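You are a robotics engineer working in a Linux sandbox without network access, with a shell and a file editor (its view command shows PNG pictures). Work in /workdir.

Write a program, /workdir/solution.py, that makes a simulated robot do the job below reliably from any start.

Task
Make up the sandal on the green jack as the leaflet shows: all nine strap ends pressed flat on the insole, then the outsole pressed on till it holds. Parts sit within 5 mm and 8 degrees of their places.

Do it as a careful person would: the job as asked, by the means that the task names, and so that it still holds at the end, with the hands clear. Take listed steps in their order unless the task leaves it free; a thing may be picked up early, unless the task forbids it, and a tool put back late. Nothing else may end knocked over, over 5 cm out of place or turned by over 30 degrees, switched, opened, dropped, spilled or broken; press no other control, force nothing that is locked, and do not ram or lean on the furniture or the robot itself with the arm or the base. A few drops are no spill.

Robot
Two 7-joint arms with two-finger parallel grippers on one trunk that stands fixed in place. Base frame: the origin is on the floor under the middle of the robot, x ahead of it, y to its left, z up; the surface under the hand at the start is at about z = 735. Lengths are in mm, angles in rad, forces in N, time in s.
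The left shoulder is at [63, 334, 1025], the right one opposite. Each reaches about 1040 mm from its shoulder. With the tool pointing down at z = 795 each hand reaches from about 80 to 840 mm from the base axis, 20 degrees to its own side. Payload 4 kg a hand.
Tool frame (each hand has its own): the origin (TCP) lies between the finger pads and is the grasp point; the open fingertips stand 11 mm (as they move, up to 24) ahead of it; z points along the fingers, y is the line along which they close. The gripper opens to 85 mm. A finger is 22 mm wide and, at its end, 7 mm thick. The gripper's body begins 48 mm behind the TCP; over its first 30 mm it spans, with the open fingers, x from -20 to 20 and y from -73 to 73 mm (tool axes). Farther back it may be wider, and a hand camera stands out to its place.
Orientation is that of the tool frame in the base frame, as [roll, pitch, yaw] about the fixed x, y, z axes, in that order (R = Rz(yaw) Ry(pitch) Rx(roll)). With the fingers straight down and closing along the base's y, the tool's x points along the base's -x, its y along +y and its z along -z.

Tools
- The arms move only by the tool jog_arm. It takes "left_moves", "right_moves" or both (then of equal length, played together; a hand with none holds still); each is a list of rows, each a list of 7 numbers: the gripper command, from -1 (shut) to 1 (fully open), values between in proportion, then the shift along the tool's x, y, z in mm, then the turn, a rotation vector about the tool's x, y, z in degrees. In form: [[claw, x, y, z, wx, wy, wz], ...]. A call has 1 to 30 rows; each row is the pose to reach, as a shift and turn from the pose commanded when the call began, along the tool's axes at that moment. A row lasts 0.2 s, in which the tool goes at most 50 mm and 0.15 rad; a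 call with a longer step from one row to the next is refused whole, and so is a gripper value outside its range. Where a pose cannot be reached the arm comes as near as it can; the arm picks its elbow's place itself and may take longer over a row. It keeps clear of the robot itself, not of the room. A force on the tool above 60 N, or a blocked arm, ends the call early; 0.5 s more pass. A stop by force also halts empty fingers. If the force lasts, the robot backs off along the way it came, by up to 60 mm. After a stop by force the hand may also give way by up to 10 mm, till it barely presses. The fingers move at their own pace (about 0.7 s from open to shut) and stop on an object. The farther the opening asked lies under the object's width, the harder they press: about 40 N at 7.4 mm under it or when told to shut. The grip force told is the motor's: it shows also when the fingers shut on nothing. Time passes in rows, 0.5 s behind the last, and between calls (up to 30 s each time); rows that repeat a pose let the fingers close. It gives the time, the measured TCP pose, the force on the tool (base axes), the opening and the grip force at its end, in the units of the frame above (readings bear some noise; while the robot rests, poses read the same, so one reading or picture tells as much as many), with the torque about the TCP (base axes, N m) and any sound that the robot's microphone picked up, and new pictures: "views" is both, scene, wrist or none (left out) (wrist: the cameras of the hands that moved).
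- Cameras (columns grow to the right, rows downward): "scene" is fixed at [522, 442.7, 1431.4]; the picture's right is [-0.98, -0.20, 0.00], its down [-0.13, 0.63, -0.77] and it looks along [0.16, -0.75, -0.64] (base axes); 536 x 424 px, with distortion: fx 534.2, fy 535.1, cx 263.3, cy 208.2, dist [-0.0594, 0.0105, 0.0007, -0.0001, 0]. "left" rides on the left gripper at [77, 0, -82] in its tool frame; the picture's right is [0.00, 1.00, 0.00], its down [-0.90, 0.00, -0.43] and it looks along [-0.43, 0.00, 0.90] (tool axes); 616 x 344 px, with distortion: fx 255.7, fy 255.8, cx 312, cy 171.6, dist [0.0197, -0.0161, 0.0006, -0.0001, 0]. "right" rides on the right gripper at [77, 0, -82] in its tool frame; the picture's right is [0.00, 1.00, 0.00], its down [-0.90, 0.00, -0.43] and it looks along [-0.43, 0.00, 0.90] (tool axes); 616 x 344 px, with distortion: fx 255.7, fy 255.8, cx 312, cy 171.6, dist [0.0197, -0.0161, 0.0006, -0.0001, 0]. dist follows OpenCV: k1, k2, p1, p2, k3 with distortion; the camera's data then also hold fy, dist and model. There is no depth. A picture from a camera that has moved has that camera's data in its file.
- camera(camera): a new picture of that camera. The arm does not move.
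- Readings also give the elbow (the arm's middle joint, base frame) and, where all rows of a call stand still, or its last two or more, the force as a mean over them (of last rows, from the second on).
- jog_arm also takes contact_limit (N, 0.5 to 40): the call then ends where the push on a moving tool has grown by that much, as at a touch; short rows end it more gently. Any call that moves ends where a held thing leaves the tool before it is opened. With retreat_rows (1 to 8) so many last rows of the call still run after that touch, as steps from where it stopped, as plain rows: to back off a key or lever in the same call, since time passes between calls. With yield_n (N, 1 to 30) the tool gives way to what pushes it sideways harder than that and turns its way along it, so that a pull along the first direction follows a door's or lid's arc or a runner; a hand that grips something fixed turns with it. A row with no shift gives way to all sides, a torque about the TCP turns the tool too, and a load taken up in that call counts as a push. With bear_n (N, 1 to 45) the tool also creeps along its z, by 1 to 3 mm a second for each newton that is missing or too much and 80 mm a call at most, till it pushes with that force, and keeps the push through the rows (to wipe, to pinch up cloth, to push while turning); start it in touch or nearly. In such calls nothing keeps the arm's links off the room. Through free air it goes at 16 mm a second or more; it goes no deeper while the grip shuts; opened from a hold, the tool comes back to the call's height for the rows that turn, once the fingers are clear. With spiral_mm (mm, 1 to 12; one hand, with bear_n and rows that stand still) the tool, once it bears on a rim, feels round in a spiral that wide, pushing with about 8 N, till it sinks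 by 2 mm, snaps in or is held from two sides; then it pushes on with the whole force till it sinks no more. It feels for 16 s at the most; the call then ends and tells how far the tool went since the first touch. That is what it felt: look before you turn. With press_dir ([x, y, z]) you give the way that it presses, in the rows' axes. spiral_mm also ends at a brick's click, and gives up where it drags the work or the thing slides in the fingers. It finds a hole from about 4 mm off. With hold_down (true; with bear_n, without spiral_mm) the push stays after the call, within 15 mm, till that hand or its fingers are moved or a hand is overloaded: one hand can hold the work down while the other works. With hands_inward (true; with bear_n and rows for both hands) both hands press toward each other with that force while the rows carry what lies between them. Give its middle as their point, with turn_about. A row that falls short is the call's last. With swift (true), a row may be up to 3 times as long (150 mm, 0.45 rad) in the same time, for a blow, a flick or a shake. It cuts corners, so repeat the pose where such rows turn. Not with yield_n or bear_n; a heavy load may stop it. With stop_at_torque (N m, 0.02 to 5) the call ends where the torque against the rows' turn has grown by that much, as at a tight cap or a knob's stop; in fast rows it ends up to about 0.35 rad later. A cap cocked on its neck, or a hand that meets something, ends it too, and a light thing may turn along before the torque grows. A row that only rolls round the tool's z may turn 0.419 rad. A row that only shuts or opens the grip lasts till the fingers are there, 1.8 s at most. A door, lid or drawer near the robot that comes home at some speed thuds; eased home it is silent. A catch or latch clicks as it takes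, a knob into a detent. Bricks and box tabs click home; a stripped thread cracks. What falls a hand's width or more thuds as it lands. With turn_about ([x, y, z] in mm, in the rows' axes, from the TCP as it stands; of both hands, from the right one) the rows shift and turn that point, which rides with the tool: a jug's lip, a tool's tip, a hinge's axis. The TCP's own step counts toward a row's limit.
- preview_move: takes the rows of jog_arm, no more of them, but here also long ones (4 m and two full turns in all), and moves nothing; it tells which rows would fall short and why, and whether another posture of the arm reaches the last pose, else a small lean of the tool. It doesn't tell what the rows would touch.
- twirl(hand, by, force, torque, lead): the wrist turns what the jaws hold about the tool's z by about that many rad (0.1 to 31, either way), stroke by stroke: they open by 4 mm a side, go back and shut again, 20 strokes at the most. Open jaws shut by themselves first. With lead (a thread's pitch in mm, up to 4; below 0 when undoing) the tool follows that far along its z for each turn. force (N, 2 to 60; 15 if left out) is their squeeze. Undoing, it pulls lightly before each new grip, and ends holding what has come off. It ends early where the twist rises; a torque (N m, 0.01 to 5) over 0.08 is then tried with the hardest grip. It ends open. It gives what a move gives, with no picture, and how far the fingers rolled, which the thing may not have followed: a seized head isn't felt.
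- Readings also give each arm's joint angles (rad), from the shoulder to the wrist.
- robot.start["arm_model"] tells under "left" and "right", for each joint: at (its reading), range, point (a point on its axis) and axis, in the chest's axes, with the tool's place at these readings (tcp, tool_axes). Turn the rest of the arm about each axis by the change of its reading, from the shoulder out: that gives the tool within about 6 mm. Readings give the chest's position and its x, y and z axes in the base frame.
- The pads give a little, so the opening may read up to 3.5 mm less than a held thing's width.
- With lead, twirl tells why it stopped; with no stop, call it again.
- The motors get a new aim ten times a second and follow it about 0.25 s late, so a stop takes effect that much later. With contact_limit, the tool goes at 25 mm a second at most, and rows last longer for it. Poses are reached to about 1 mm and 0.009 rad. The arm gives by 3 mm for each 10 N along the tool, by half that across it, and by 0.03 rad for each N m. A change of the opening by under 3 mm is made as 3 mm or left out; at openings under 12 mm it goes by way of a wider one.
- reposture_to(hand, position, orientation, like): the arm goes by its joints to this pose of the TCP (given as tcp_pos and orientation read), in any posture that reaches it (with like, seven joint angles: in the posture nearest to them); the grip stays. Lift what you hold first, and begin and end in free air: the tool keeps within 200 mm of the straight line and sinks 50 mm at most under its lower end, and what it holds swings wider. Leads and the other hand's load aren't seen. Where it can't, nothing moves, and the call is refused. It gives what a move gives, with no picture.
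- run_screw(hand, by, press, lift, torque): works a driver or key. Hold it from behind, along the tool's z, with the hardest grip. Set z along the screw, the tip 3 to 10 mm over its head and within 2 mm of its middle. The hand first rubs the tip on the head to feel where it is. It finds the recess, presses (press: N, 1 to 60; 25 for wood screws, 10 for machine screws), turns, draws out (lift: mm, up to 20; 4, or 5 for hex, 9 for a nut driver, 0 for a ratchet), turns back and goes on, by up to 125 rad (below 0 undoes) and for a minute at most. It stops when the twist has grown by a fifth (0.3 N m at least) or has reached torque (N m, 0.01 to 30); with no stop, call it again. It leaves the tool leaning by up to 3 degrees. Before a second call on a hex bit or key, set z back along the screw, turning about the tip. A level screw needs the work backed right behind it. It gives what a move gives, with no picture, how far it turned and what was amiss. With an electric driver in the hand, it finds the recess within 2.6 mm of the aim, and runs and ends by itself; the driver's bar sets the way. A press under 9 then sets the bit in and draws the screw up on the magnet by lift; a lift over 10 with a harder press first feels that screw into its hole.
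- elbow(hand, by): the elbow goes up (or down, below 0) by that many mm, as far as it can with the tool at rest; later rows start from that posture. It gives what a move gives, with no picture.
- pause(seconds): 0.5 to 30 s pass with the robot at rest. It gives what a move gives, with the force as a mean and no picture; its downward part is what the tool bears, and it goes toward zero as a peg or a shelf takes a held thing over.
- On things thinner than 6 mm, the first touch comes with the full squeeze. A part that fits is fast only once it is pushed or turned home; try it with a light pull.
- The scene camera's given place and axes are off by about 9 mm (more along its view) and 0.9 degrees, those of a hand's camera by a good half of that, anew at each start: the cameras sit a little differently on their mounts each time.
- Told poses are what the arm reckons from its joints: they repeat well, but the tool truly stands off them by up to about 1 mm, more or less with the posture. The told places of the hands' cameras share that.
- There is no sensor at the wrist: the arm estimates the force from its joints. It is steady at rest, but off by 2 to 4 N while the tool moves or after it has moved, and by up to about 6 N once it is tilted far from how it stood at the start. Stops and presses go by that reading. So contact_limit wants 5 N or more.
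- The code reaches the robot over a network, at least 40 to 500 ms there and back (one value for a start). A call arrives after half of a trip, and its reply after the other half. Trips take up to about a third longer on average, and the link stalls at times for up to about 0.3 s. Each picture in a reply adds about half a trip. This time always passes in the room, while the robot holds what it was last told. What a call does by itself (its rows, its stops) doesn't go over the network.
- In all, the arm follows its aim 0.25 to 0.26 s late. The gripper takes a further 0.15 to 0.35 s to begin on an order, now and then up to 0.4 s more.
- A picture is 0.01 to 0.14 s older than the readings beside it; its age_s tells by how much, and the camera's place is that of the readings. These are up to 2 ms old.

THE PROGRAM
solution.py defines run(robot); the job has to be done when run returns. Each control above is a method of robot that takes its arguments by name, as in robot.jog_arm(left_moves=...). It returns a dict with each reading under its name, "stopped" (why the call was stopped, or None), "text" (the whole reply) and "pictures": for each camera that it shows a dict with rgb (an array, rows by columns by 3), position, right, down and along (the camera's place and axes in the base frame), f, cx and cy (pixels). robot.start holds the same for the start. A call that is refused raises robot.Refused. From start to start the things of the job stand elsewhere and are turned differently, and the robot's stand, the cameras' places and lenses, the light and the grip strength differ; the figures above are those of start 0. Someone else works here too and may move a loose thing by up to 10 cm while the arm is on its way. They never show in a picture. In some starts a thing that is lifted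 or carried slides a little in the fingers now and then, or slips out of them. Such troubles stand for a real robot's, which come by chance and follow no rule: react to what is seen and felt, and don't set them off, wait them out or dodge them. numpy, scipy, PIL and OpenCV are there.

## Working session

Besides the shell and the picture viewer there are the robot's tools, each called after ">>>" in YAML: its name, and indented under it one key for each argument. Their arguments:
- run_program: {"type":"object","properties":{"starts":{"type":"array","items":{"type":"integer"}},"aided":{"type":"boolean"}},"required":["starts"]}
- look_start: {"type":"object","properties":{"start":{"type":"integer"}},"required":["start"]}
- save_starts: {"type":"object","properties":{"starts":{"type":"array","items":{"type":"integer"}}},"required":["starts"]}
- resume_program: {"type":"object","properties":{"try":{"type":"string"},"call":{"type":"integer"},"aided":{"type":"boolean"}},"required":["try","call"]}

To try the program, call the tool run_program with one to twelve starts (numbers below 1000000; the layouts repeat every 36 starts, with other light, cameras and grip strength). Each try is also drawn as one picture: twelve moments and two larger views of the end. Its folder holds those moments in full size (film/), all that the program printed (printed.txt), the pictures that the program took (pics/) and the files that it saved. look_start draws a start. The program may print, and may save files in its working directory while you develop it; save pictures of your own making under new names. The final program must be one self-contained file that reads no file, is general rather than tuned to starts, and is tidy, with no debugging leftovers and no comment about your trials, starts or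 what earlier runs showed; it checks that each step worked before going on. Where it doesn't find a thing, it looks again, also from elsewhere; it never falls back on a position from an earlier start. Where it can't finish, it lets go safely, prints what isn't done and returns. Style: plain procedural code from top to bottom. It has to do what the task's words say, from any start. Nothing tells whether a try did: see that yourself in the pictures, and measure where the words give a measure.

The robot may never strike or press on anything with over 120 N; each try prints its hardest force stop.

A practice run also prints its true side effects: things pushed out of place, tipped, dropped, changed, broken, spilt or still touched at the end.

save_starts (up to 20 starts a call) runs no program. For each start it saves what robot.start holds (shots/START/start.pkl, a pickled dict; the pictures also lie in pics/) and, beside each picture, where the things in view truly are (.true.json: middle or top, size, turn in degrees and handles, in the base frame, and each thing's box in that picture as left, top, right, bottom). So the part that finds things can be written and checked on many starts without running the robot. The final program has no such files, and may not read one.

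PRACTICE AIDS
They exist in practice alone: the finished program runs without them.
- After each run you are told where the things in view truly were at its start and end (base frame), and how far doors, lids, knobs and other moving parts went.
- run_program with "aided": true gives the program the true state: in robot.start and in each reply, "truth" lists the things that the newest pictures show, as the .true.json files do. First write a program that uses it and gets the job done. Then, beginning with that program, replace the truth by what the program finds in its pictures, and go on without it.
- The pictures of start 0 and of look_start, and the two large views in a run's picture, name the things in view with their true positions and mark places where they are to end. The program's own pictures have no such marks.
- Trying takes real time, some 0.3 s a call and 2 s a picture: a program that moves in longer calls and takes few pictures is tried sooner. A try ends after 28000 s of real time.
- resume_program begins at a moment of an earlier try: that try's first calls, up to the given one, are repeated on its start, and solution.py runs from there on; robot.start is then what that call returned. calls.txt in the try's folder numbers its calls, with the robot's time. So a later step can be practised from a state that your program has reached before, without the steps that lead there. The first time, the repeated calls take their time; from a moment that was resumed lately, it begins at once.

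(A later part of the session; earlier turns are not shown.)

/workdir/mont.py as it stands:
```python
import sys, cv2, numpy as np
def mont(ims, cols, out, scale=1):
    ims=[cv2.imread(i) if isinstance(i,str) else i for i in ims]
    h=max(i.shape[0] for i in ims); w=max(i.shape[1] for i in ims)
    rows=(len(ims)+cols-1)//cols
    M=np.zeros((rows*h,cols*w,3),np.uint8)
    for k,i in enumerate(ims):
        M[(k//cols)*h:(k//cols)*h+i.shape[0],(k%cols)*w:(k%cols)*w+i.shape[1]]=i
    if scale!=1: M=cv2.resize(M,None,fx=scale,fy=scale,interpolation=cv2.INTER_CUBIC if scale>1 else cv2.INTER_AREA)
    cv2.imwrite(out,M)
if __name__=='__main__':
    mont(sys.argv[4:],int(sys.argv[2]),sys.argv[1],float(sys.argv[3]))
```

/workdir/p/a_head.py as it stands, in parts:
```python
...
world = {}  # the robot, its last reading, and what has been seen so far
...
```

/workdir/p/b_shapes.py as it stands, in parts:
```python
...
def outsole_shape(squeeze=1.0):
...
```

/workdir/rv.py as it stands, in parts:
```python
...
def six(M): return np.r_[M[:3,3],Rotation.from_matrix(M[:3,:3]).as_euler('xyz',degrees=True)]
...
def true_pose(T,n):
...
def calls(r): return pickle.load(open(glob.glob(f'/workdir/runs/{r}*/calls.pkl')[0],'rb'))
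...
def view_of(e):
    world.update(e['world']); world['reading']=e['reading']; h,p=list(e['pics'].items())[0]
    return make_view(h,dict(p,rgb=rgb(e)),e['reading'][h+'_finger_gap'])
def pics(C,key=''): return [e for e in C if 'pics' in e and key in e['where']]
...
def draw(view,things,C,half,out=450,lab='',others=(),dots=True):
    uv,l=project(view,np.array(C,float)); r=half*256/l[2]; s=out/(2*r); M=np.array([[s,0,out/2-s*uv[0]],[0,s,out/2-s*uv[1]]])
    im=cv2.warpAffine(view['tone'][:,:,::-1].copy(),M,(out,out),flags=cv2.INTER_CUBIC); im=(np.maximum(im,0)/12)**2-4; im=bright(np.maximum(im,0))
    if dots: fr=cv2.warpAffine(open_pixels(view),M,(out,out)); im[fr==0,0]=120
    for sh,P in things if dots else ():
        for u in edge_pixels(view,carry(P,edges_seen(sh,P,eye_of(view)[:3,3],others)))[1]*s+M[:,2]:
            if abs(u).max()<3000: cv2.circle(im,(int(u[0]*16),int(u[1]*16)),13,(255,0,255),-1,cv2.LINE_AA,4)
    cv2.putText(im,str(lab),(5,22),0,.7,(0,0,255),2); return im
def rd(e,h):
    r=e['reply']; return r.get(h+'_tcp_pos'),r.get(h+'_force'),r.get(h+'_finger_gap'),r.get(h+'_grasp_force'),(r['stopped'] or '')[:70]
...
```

>>> run_program:
  starts: [0,9,4,20,31,34]
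  aided: true

```text
start 0: the program ran to its end; ended at 540 s after 282 calls; force stops 0; side effects: none; picture: runs/025_start0/film.png
truly, at the start (base frame, mm): moulded upper middle [567.0, -36.0, 769.0], turned -157.0 degrees; drilled last middle [536.0, -341.0, 786.0], turned -38.0 degrees; cemented insole middle [759.0, -328.0, 749.0], turned -123.0 degrees; filled outsole middle [824.0, -131.0, 742.0], turned 102.0 degrees; fifth strap end middle [503.0, -45.0, 810.0], turned to 125.0 degrees (shut 0.0, open 125.0); sixth strap end middle [517.0, -24.0, 810.0], turned to 125.0 degrees (shut 0.0, open 125.0); seventh strap end middle [538.0, -10.0, 810.0], turned to 125.0 degrees (shut 0.0, open 125.0); fourth strap end middle [500.0, -75.0, 810.0], turned to 125.0 degrees (shut 0.0, open 125.0); third strap end middle [527.0, -90.0, 810.0], turned to 125.0 degrees (shut 0.0, open 125.0); eighth strap end middle [580.0, 2.0, 811.0], turned to 125.0 degrees (shut 0.0, open 125.0); second strap end middle [551.0, -84.0, 810.0], turned to 125.0 degrees (shut 0.0, open 125.0); first strap end middle [573.0, -75.0, 810.0], turned to 125.0 degrees (shut 0.0, open 125.0); left footbed middle [593.0, -507.0, 750.0], turned -6.0 degrees; rib rest middle [593.0, -507.0, 741.0], turned -6.0 degrees; peg block middle [517.0, -327.0, 753.0], turned -38.0 degrees; ninth strap end middle [604.0, -57.0, 811.0], turned to 125.0 degrees (shut 0.0, open 125.0)
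truly, at the end (base frame, mm): moulded upper middle [660.0, -215.0, 819.0], turned -6.0 degrees; drilled last middle [658.0, -212.0, 816.0], turned -6.0 degrees; cemented insole middle [659.0, -213.0, 850.0], turned -6.0 degrees; filled outsole middle [830.0, -130.0, 742.0], turned 95.0 degrees; peg block middle [517.0, -328.0, 753.0], turned -38.0 degrees; eighth strap end middle [632.0, -229.0, 854.0], turned to 0.2 degrees (shut 0.0, open 125.0); left footbed middle [593.0, -507.0, 750.0], turned -6.0 degrees; ninth strap end middle [636.0, -193.0, 854.0], turned to 0.2 degrees (shut 0.0, open 125.0); rib rest middle [593.0, -507.0, 741.0], turned -6.0 degrees; seventh strap end middle [674.0, -240.0, 854.0], turned to 0.2 degrees (shut 0.0, open 125.0); sixth strap end middle [694.0, -239.0, 854.0], turned to 0.2 degrees (shut 0.0, open 125.0); first strap end middle [673.0, -190.0, 854.0], turned to 0.2 degrees (shut 0.0, open 125.0); left tread sole middle [583.0, -607.0, 742.0], turned -6.0 degrees; fifth strap end middle [714.0, -229.0, 854.0], turned to 0.2 degrees (shut 0.0, open 125.0); second strap end middle [695.0, -192.0, 854.0], turned to 0.2 degrees (shut 0.0, open 125.0); polishing cloth middle [660.0, 229.0, 755.0], its own corners [[650.0, 349.0, 738.0], [660.0, 246.0, 736.0], [739.0, 113.0, 736.0], [618.0, 273.0, 748.0]], 20% lying open
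truly, parts that move: fifth strap end turns from 0 (shut) to 125 (open) degrees: 125 at the start, -0.4 to 125 on the way, 0.2 at the end; sixth strap end turns from 0 (shut) to 125 (open) degrees: 125 at the start, 0.2 to 125 on the way, 0.2 at the end; seventh strap end turns from 0 (shut) to 125 (open) degrees: 125 at the start, 0.2 to 125 on the way, 0.2 at the end; fourth strap end turns from 0 (shut) to 125 (open) degrees: 125 at the start, -0.1 to 134.3 on the way, 0.2 at the end; third strap end turns from 0 (shut) to 125 (open) degrees: 125 at the start, -0.2 to 150 on the way, 0.2 at the end; eighth strap end turns from 0 (shut) to 125 (open) degrees: 125 at the start, -0.1 to 125 on the way, 0.2 at the end; second strap end turns from 0 (shut) to 125 (open) degrees: 125 at the start, 0.2 to 125 on the way, 0.2 at the end; first strap end turns from 0 (shut) to 125 (open) degrees: 125 at the start, 0.1 to 125 on the way, 0.2 at the end
Stopped: the outsole could not be carried to the jack. Not done: outsole pressed on.

start 9: the program ran to its end; ended at 523 s after 283 calls; force stops 0; side effects: none; picture: runs/025_start9/film.png
truly, at the start (base frame, mm): moulded upper middle [516.0, -135.0, 766.0], turned -122.0 degrees; drilled last middle [534.0, -333.0, 786.0], turned -25.0 degrees; cemented insole middle [782.0, -316.0, 749.0], turned -89.0 degrees; filled outsole middle [745.0, -134.0, 742.0], turned -73.0 degrees; ninth strap end middle [507.0, -122.0, 823.0], turned to 125.0 degrees (shut 0.0, open 125.0); first strap end middle [492.0, -154.0, 814.0], turned to 125.0 degrees (shut 0.0, open 125.0); second strap end middle [480.0, -172.0, 806.0], turned to 125.0 degrees (shut 0.0, open 125.0); eighth strap end middle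 [485.0, -87.0, 774.0], turned to 125.0 degrees (shut 0.0, open 125.0); peg block middle [513.0, -324.0, 753.0], turned -25.0 degrees; third strap end middle [467.0, -190.0, 794.0], turned to 125.0 degrees (shut 0.0, open 125.0); seventh strap end middle [463.0, -120.0, 755.0], turned to 125.0 degrees (shut 0.0, open 125.0); sixth strap end middle [453.0, -142.0, 750.0], turned to 125.0 degrees (shut 0.0, open 125.0); fourth strap end middle [449.0, -192.0, 769.0], turned to 125.0 degrees (shut 0.0, open 125.0); fifth strap end middle [447.0, -166.0, 753.0], turned to 125.0 degrees (shut 0.0, open 125.0); left footbed middle [643.0, -515.0, 750.0], turned 10.0 degrees; rib rest middle [642.0, -515.0, 741.0], turned 10.0 degrees
truly, at the end (base frame, mm): moulded upper middle [625.0, -215.0, 819.0], turned 11.0 degrees; drilled last middle [623.0, -213.0, 816.0], turned 11.0 degrees; cemented insole middle [623.0, -214.0, 850.0], turned 10.0 degrees; filled outsole middle [623.0, -214.0, 860.0], turned 10.0 degrees; peg block middle [512.0, -325.0, 753.0], turned -24.0 degrees; wax stick middle [594.0, 432.0, 764.0], turned -80.0 degrees; polishing cloth middle [499.0, 210.0, 755.0], its own corners [[456.0, 322.0, 738.0], [494.0, 227.0, 736.0], [608.0, 121.0, 736.0], [446.0, 241.0, 748.0]], 20% lying open; cream jar middle [582.0, 501.0, 755.0], turned 100.0 degrees; first strap end middle [630.0, -186.0, 854.0], turned to 0.2 degrees (shut 0.0, open 125.0); shoe brush middle [563.0, 599.0, 752.0], turned -80.0 degrees; second strap end middle [652.0, -182.0, 854.0], turned to 0.2 degrees (shut 0.0, open 125.0); left footbed middle [643.0, -515.0, 750.0], turned 10.0 degrees; third strap end middle [674.0, -182.0, 854.0], turned to 0.2 degrees (shut 0.0, open 125.0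); rib rest middle [642.0, -515.0, 741.0], turned 10.0 degrees
truly, parts that move: ninth strap end turns from 0 (shut) to 125 (open) degrees: 125 at the start, -0.5 to 125 on the way, 0.2 at the end; first strap end turns from 0 (shut) to 125 (open) degrees: 125 at the start, -0.1 to 125 on the way, 0.2 at the end; second strap end turns from 0 (shut) to 125 (open) degrees: 125 at the start, -0.1 to 125 on the way, 0.2 at the end; eighth strap end turns from 0 (shut) to 125 (open) degrees: 125 at the start, -0.3 to 125 on the way, 0.2 at the end; third strap end turns from 0 (shut) to 125 (open) degrees: 125 at the start, 0 to 125 on the way, 0.2 at the end; seventh strap end turns from 0 (shut) to 125 (open) degrees: 125 at the start, -0.3 to 125 on the way, 0.2 at the end; sixth strap end turns from 0 (shut) to 125 (open) degrees: 125 at the start, -0.1 to 125 on the way, 0.2 at the end; fourth strap end turns from 0 (shut) to 125 (open) degrees: 125 at the start, 0 to 125 on the way, 0.2 at the end
The sandal is made up.

start 4: the program ran to its end; ended at 566 s after 305 calls; force stops 0; side effects: none; picture: runs/025_start4/film.png
truly, at the start (base frame, mm): moulded upper middle [540.0, -59.0, 770.0], turned 27.0 degrees; drilled last middle [577.0, -268.0, 786.0], turned 33.0 degrees; cemented insole middle [753.0, -289.0, 749.0], turned -68.0 degrees; filled outsole middle [821.0, -36.0, 742.0], turned 105.0 degrees; ninth strap end middle [534.0, -45.0, 827.0], turned to 125.0 degrees (shut 0.0, open 125.0); peg block middle [558.0, -281.0, 753.0], turned 33.0 degrees; left footbed middle [642.0, -423.0, 750.0], turned 1.0 degrees; first strap end middle [560.0, -26.0, 811.0], turned to 125.0 degrees (shut 0.0, open 125.0);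 rib rest middle [641.0, -423.0, 741.0], turned 1.0 degrees; second strap end middle [579.0, -17.0, 800.0], turned to 125.0 degrees (shut 0.0, open 125.0); third strap end middle [599.0, -10.0, 787.0], turned to 125.0 degrees (shut 0.0, open 125.0); left tread sole middle [644.0, -523.0, 742.0], turned 1.0 degrees; eighth strap end middle [551.0, -103.0, 806.0], turned to 125.0 degrees (shut 0.0, open 125.0); toe rest middle [560.0, 3.0, 753.0], turned 0.0 degrees; fourth strap end middle [621.0, -25.0, 770.0], turned to 125.0 degrees (shut 0.0, open 125.0); seventh strap end middle [586.0, -89.0, 783.0], turned to 124.7 degrees (shut 0.0, open 125.0)
truly, at the end (base frame, mm): moulded upper middle [671.0, -124.0, 819.0], turned 2.0 degrees; drilled last middle [669.0, -122.0, 816.0], turned 2.0 degrees; cemented insole middle [669.0, -123.0, 850.0], turned 1.0 degrees; filled outsole middle [861.0, -28.0, 742.0], turned 88.0 degrees; peg block middle [558.0, -281.0, 753.0], turned 33.0 degrees; polishing cloth middle [615.0, 316.0, 755.0], its own corners [[590.0, 433.0, 738.0], [613.0, 333.0, 736.0], [708.0, 211.0, 736.0], [567.0, 354.0, 748.0]], 20% lying open; left footbed middle [642.0, -423.0, 750.0], turned 1.0 degrees; rib rest middle [641.0, -423.0, 741.0], turned 1.0 degrees; eighth strap end middle [645.0, -141.0, 854.0], turned to 0.2 degrees (shut 0.0, open 125.0); left tread sole middle [644.0, -523.0, 742.0], turned 1.0 degrees; ninth strap end middle [644.0, -105.0, 854.0], turned to 0.2 degrees (shut 0.0, open 125.0); seventh strap end middle [689.0, -146.0, 854.0], turned to 0.2 degrees (shut 0.0, open 125.0)
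truly, parts that move: ninth strap end turns from 0 (shut) to 125 (open) degrees: 125 at the start, -0.1 to 125.1 on the way, 0.2 at the end; first strap end turns from 0 (shut) to 125 (open) degrees: 125 at the start, 0.2 to 125 on the way, 0.2 at the end; second strap end turns from 0 (shut) to 125 (open) degrees: 125 at the start, 0.2 to 125 on the way, 0.2 at the end; third strap end turns from 0 (shut) to 125 (open) degrees: 125 at the start, -0.4 to 143.5 on the way, 0.2 at the end; eighth strap end turns from 0 (shut) to 125 (open) degrees: 125 at the start, 0.2 to 125 on the way, 0.2 at the end; fourth strap end turns from 0 (shut) to 125 (open) degrees: 125 at the start, 0.1 to 133.4 on the way, 0.2 at the end; seventh strap end turns from 0 (shut) to 125 (open) degrees: 124.7 at the start, 0.2 to 124.7 on the way, 0.2 at the end; sixth strap end turns from 0 (shut) to 125 (open) degrees: 125 at the start, 0.2 to 125 on the way, 0.2 at the end
Stopped: the outsole could not be carried to the jack. Not done: outsole pressed on.

start 20: the program ran to its end; ended at 480 s after 277 calls; force stops 0; side effects: none; picture: runs/025_start20/film.png
truly, at the start (base frame, mm): moulded upper middle [542.0, -225.0, 769.0], turned -5.0 degrees; drilled last middle [605.0, -413.0, 786.0], turned 0.0 degrees; cemented insole middle [794.0, -368.0, 749.0], turned -100.0 degrees; filled outsole middle [688.0, -447.0, 742.0], turned 78.0 degrees; ninth strap end middle [519.0, -189.0, 811.0], turned to 125.0 degrees (shut 0.0, open 125.0); first strap end middle [556.0, -188.0, 810.0], turned to 125.0 degrees (shut 0.0, open 125.0); second strap end middle [579.0, -190.0, 810.0], turned to 125.0 degrees (shut 0.0, open 125.0); eighth strap end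 middle [513.0, -253.0, 811.0], turned to 125.0 degrees (shut 0.0, open 125.0); third strap end middle [603.0, -196.0, 810.0], turned to 125.0 degrees (shut 0.0, open 125.0); seventh strap end middle [556.0, -261.0, 810.0], turned to 125.0 degrees (shut 0.0, open 125.0); sixth strap end middle [581.0, -259.0, 810.0], turned to 125.0 degrees (shut 0.0, open 125.0); fourth strap end middle [620.0, -222.0, 810.0], turned to 125.0 degrees (shut 0.0, open 125.0); fifth strap end middle [603.0, -247.0, 810.0], turned to 125.0 degrees (shut 0.0, open 125.0); left footbed middle [564.0, -599.0, 750.0], turned -8.0 degrees; rib rest middle [563.0, -599.0, 741.0], turned -8.0 degrees; toe rest middle [646.0, -156.0, 753.0], turned -8.0 degrees
truly, at the end (base frame, mm): moulded upper middle [643.0, -309.0, 819.0], turned -8.0 degrees; drilled last middle [642.0, -307.0, 816.0], turned -8.0 degrees; cemented insole middle [641.0, -309.0, 850.0], turned -9.0 degrees; filled outsole middle [641.0, -309.0, 860.0], turned -9.0 degrees; first strap end middle [656.0, -284.0, 854.0], turned to 0.2 degrees (shut 0.0, open 125.0); peg block middle [582.0, -414.0, 753.0], turned 0.0 degrees; second strap end middle [679.0, -287.0, 854.0], turned to 0.2 degrees (shut 0.0, open 125.0); third strap end middle [700.0, -294.0, 854.0], turned to 0.2 degrees (shut 0.0, open 125.0); left footbed middle [564.0, -599.0, 750.0], turned -8.0 degrees; rib rest middle [563.0, -599.0, 741.0], turned -8.0 degrees
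truly, parts that move: ninth strap end turns from 0 (shut) to 125 (open) degrees: 125 at the start, -0 to 125 on the way, 0.2 at the end; first strap end turns from 0 (shut) to 125 (open) degrees: 125 at the start, 0 to 125 on the way, 0.2 at the end; second strap end turns from 0 (shut) to 125 (open) degrees: 125 at the start, 0 to 125 on the way, 0.2 at the end; eighth strap end turns from 0 (shut) to 125 (open) degrees: 125 at the start, -0.4 to 125 on the way, 0.2 at the end; third strap end turns from 0 (shut) to 125 (open) degrees: 125 at the start, 0 to 125 on the way, 0.2 at the end; seventh strap end turns from 0 (shut) to 125 (open) degrees: 125 at the start, -0.1 to 125 on the way, 0.2 at the end; sixth strap end turns from 0 (shut) to 125 (open) degrees: 125 at the start, -0.3 to 125 on the way, 0.2 at the end; fourth strap end turns from 0 (shut) to 125 (open) degrees: 125 at the start, -0.4 to 125 on the way, 0.2 at the end
The sandal is made up.

start 31: the program ran to its end; ended at 550 s after 284 calls; force stops 0; side effects: none; picture: runs/025_start31/film.png
truly, at the start (base frame, mm): moulded upper middle [471.0, -41.0, 781.0], turned 20.0 degrees; drilled last middle [619.0, -328.0, 786.0], turned -27.0 degrees; cemented insole middle [747.0, -349.0, 749.0], turned -91.0 degrees; filled outsole middle [788.0, -130.0, 742.0], turned 104.0 degrees; fourth strap end middle [540.0, -6.0, 822.0], turned to 125.0 degrees (shut 0.0, open 125.0); third strap end middle [514.0, 11.0, 822.0], turned to 125.0 degrees (shut 0.0, open 125.0); fifth strap end middle [536.0, -36.0, 822.0], turned to 125.0 degrees (shut 0.0, open 125.0); second strap end middle [489.0, 6.0, 822.0], turned to 125.0 degrees (shut 0.0, open 125.0); sixth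 strap end middle [521.0, -56.0, 822.0], turned to 125.0 degrees (shut 0.0, open 125.0); first strap end middle [468.0, -2.0, 822.0], turned to 125.0 degrees (shut 0.0, open 125.0); seventh strap end middle [499.0, -68.0, 822.0], turned to 125.0 degrees (shut 0.0, open 125.0); ninth strap end middle [435.0, -19.0, 823.0], turned to 125.0 degrees (shut 0.0, open 125.0); eighth strap end middle [457.0, -79.0, 823.0], turned to 125.0 degrees (shut 0.0, open 125.0); peg block middle [598.0, -318.0, 753.0], turned -27.0 degrees; left footbed middle [578.0, -504.0, 750.0], turned -4.0 degrees; toe rest middle [526.0, -50.0, 753.0], turned 5.0 degrees
truly, at the end (base frame, mm): moulded upper middle [633.0, -209.0, 819.0], turned -3.0 degrees; drilled last middle [632.0, -206.0, 816.0], turned -3.0 degrees; cemented insole middle [633.0, -206.0, 850.0], turned -3.0 degrees; filled outsole middle [784.0, -129.0, 742.0], turned 112.0 degrees; eighth strap end middle [606.0, -225.0, 854.0], turned to 0.2 degrees (shut 0.0, open 125.0); ninth strap end middle [608.0, -188.0, 854.0], turned to 0.2 degrees (shut 0.0, open 125.0); left footbed middle [578.0, -504.0, 750.0], turned -4.0 degrees; seventh strap end middle [649.0, -233.0, 854.0], turned to 0.2 degrees (shut 0.0, open 125.0); rib rest middle [578.0, -504.0, 741.0], turned -4.0 degrees; peg block middle [598.0, -318.0, 753.0], turned -27.0 degrees; sixth strap end middle [669.0, -231.0, 854.0], turned to 0.2 degrees (shut 0.0, open 125.0); first strap end middle [645.0, -183.0, 854.0], turned to 0.2 degrees (shut 0.0, open 125.0); polishing cloth middle [616.0, 234.0, 755.0], its own corners [[602.0, 354.0, 738.0], [615.0, 252.0, 736.0], [700.0, 121.0, 736.0], [572.0, 277.0, 748.0]], 20% lying open; fifth strap end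 middle [688.0, -220.0, 854.0], turned to 0.2 degrees (shut 0.0, open 125.0); second strap end middle [667.0, -184.0, 854.0], turned to 0.2 degrees (shut 0.0, open 125.0); left tread sole middle [572.0, -604.0, 742.0], turned -4.0 degrees
truly, parts that move: fourth strap end turns from 0 (shut) to 125 (open) degrees: 125 at the start, -0 to 136.8 on the way, 0.2 at the end; third strap end turns from 0 (shut) to 125 (open) degrees: 125 at the start, -0.3 to 139.9 on the way, 0.2 at the end; fifth strap end turns from 0 (shut) to 125 (open) degrees: 125 at the start, -0.4 to 150 on the way, 0.2 at the end; second strap end turns from 0 (shut) to 125 (open) degrees: 125 at the start, -0.3 to 144.5 on the way, 0.2 at the end; sixth strap end turns from 0 (shut) to 125 (open) degrees: 125 at the start, 0.2 to 125 on the way, 0.2 at the end; first strap end turns from 0 (shut) to 125 (open) degrees: 125 at the start, 0.2 to 125 on the way, 0.2 at the end; seventh strap end turns from 0 (shut) to 125 (open) degrees: 125 at the start, 0.2 to 125 on the way, 0.2 at the end; ninth strap end turns from 0 (shut) to 125 (open) degrees: 125 at the start, -0.3 to 125 on the way, 0.2 at the end
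Stopped: the outsole could not be carried to the jack. Not done: outsole pressed on.

start 34: the program ran to its end; ended at 580 s after 318 calls; force stops 0; side effects: none; picture: runs/025_start34/film.png
truly, at the start (base frame, mm): moulded upper middle [648.0, -132.0, 781.0], turned -35.0 degrees; drilled last middle [658.0, -426.0, 786.0], turned -21.0 degrees; cemented insole middle [804.0, -341.0, 749.0], turned -95.0 degrees; filled outsole middle [830.0, -133.0, 742.0], turned -85.0 degrees; eighth strap end middle [608.0, -143.0, 823.0], turned to 125.0 degrees (shut 0.0, open 125.0); ninth strap end middle [645.0, -90.0, 823.0], turned to 125.0 degrees (shut 0.0, open 125.0); first strap end middle [678.0, -107.0, 822.0], turned to 125.0 degrees (shut 0.0, open 125.0); seventh strap end middle [642.0, -171.0, 822.0], turned to 125.0 degrees (shut 0.0, open 125.0); sixth strap end middle [665.0, -181.0, 822.0], turned to 125.0 degrees (shut 0.0, open 125.0); second strap end middle [697.0, -120.0, 822.0], turned to 125.0 degrees (shut 0.0, open 125.0); peg block middle [636.0, -418.0, 753.0], turned -21.0 degrees; fifth strap end middle [689.0, -182.0, 822.0], turned to 125.0 degrees (shut 0.0, open 125.0); left footbed middle [584.0, -531.0, 750.0], turned -9.0 degrees; rib rest middle [584.0, -531.0, 741.0], turned -9.0 degrees; third strap end middle [715.0, -138.0, 822.0], turned to 125.0 degrees (shut 0.0, open 125.0)
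truly, at the end (base frame, mm): moulded upper middle [666.0, -243.0, 819.0], turned -9.0 degrees; drilled last middle [664.0, -240.0, 816.0], turned -9.0 degrees; filled outsole middle [664.0, -238.0, 861.0], turned -10.0 degrees; eighth strap end middle [638.0, -255.0, 854.0], turned to 0.2 degrees (shut 0.0, open 125.0); seventh strap end middle [679.0, -268.0, 854.0], turned to 0.2 degrees (shut 0.0, open 125.0); left footbed middle [584.0, -531.0, 750.0], turned -9.0 degrees; rib rest middle [584.0, -531.0, 741.0], turned -9.0 degrees; peg block middle [636.0, -418.0, 753.0], turned -21.0 degrees; left tread sole middle [569.0, -630.0, 742.0], turned -9.0 degrees
truly, parts that move: eighth strap end turns from 0 (shut) to 125 (open) degrees: 125 at the start, -0 to 125 on the way, 0.2 at the end; ninth strap end turns from 0 (shut) to 125 (open) degrees: 125 at the start, -2 to 125 on the way, -0.1 at the end; first strap end turns from 0 (shut) to 125 (open) degrees: 125 at the start, 0.2 to 125 on the way, 0.2 at the end; seventh strap end turns from 0 (shut) to 125 (open) degrees: 125 at the start, 0.2 to 125 on the way, 0.2 at the end; sixth strap end turns from 0 (shut) to 125 (open) degrees: 125 at the start, -0.4 to 125 on the way, 0.2 at the end; second strap end turns from 0 (shut) to 125 (open) degrees: 125 at the start, 0.2 to 125 on the way, 0.2 at the end; fifth strap end turns from 0 (shut) to 125 (open) degrees: 125 at the start, 0.1 to 125 on the way, 0.2 at the end; third strap end turns from 0 (shut) to 125 (open) degrees: 125 at the start, 0 to 139.5 on the way, 0.2 at the end
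The sandal is made up.
```

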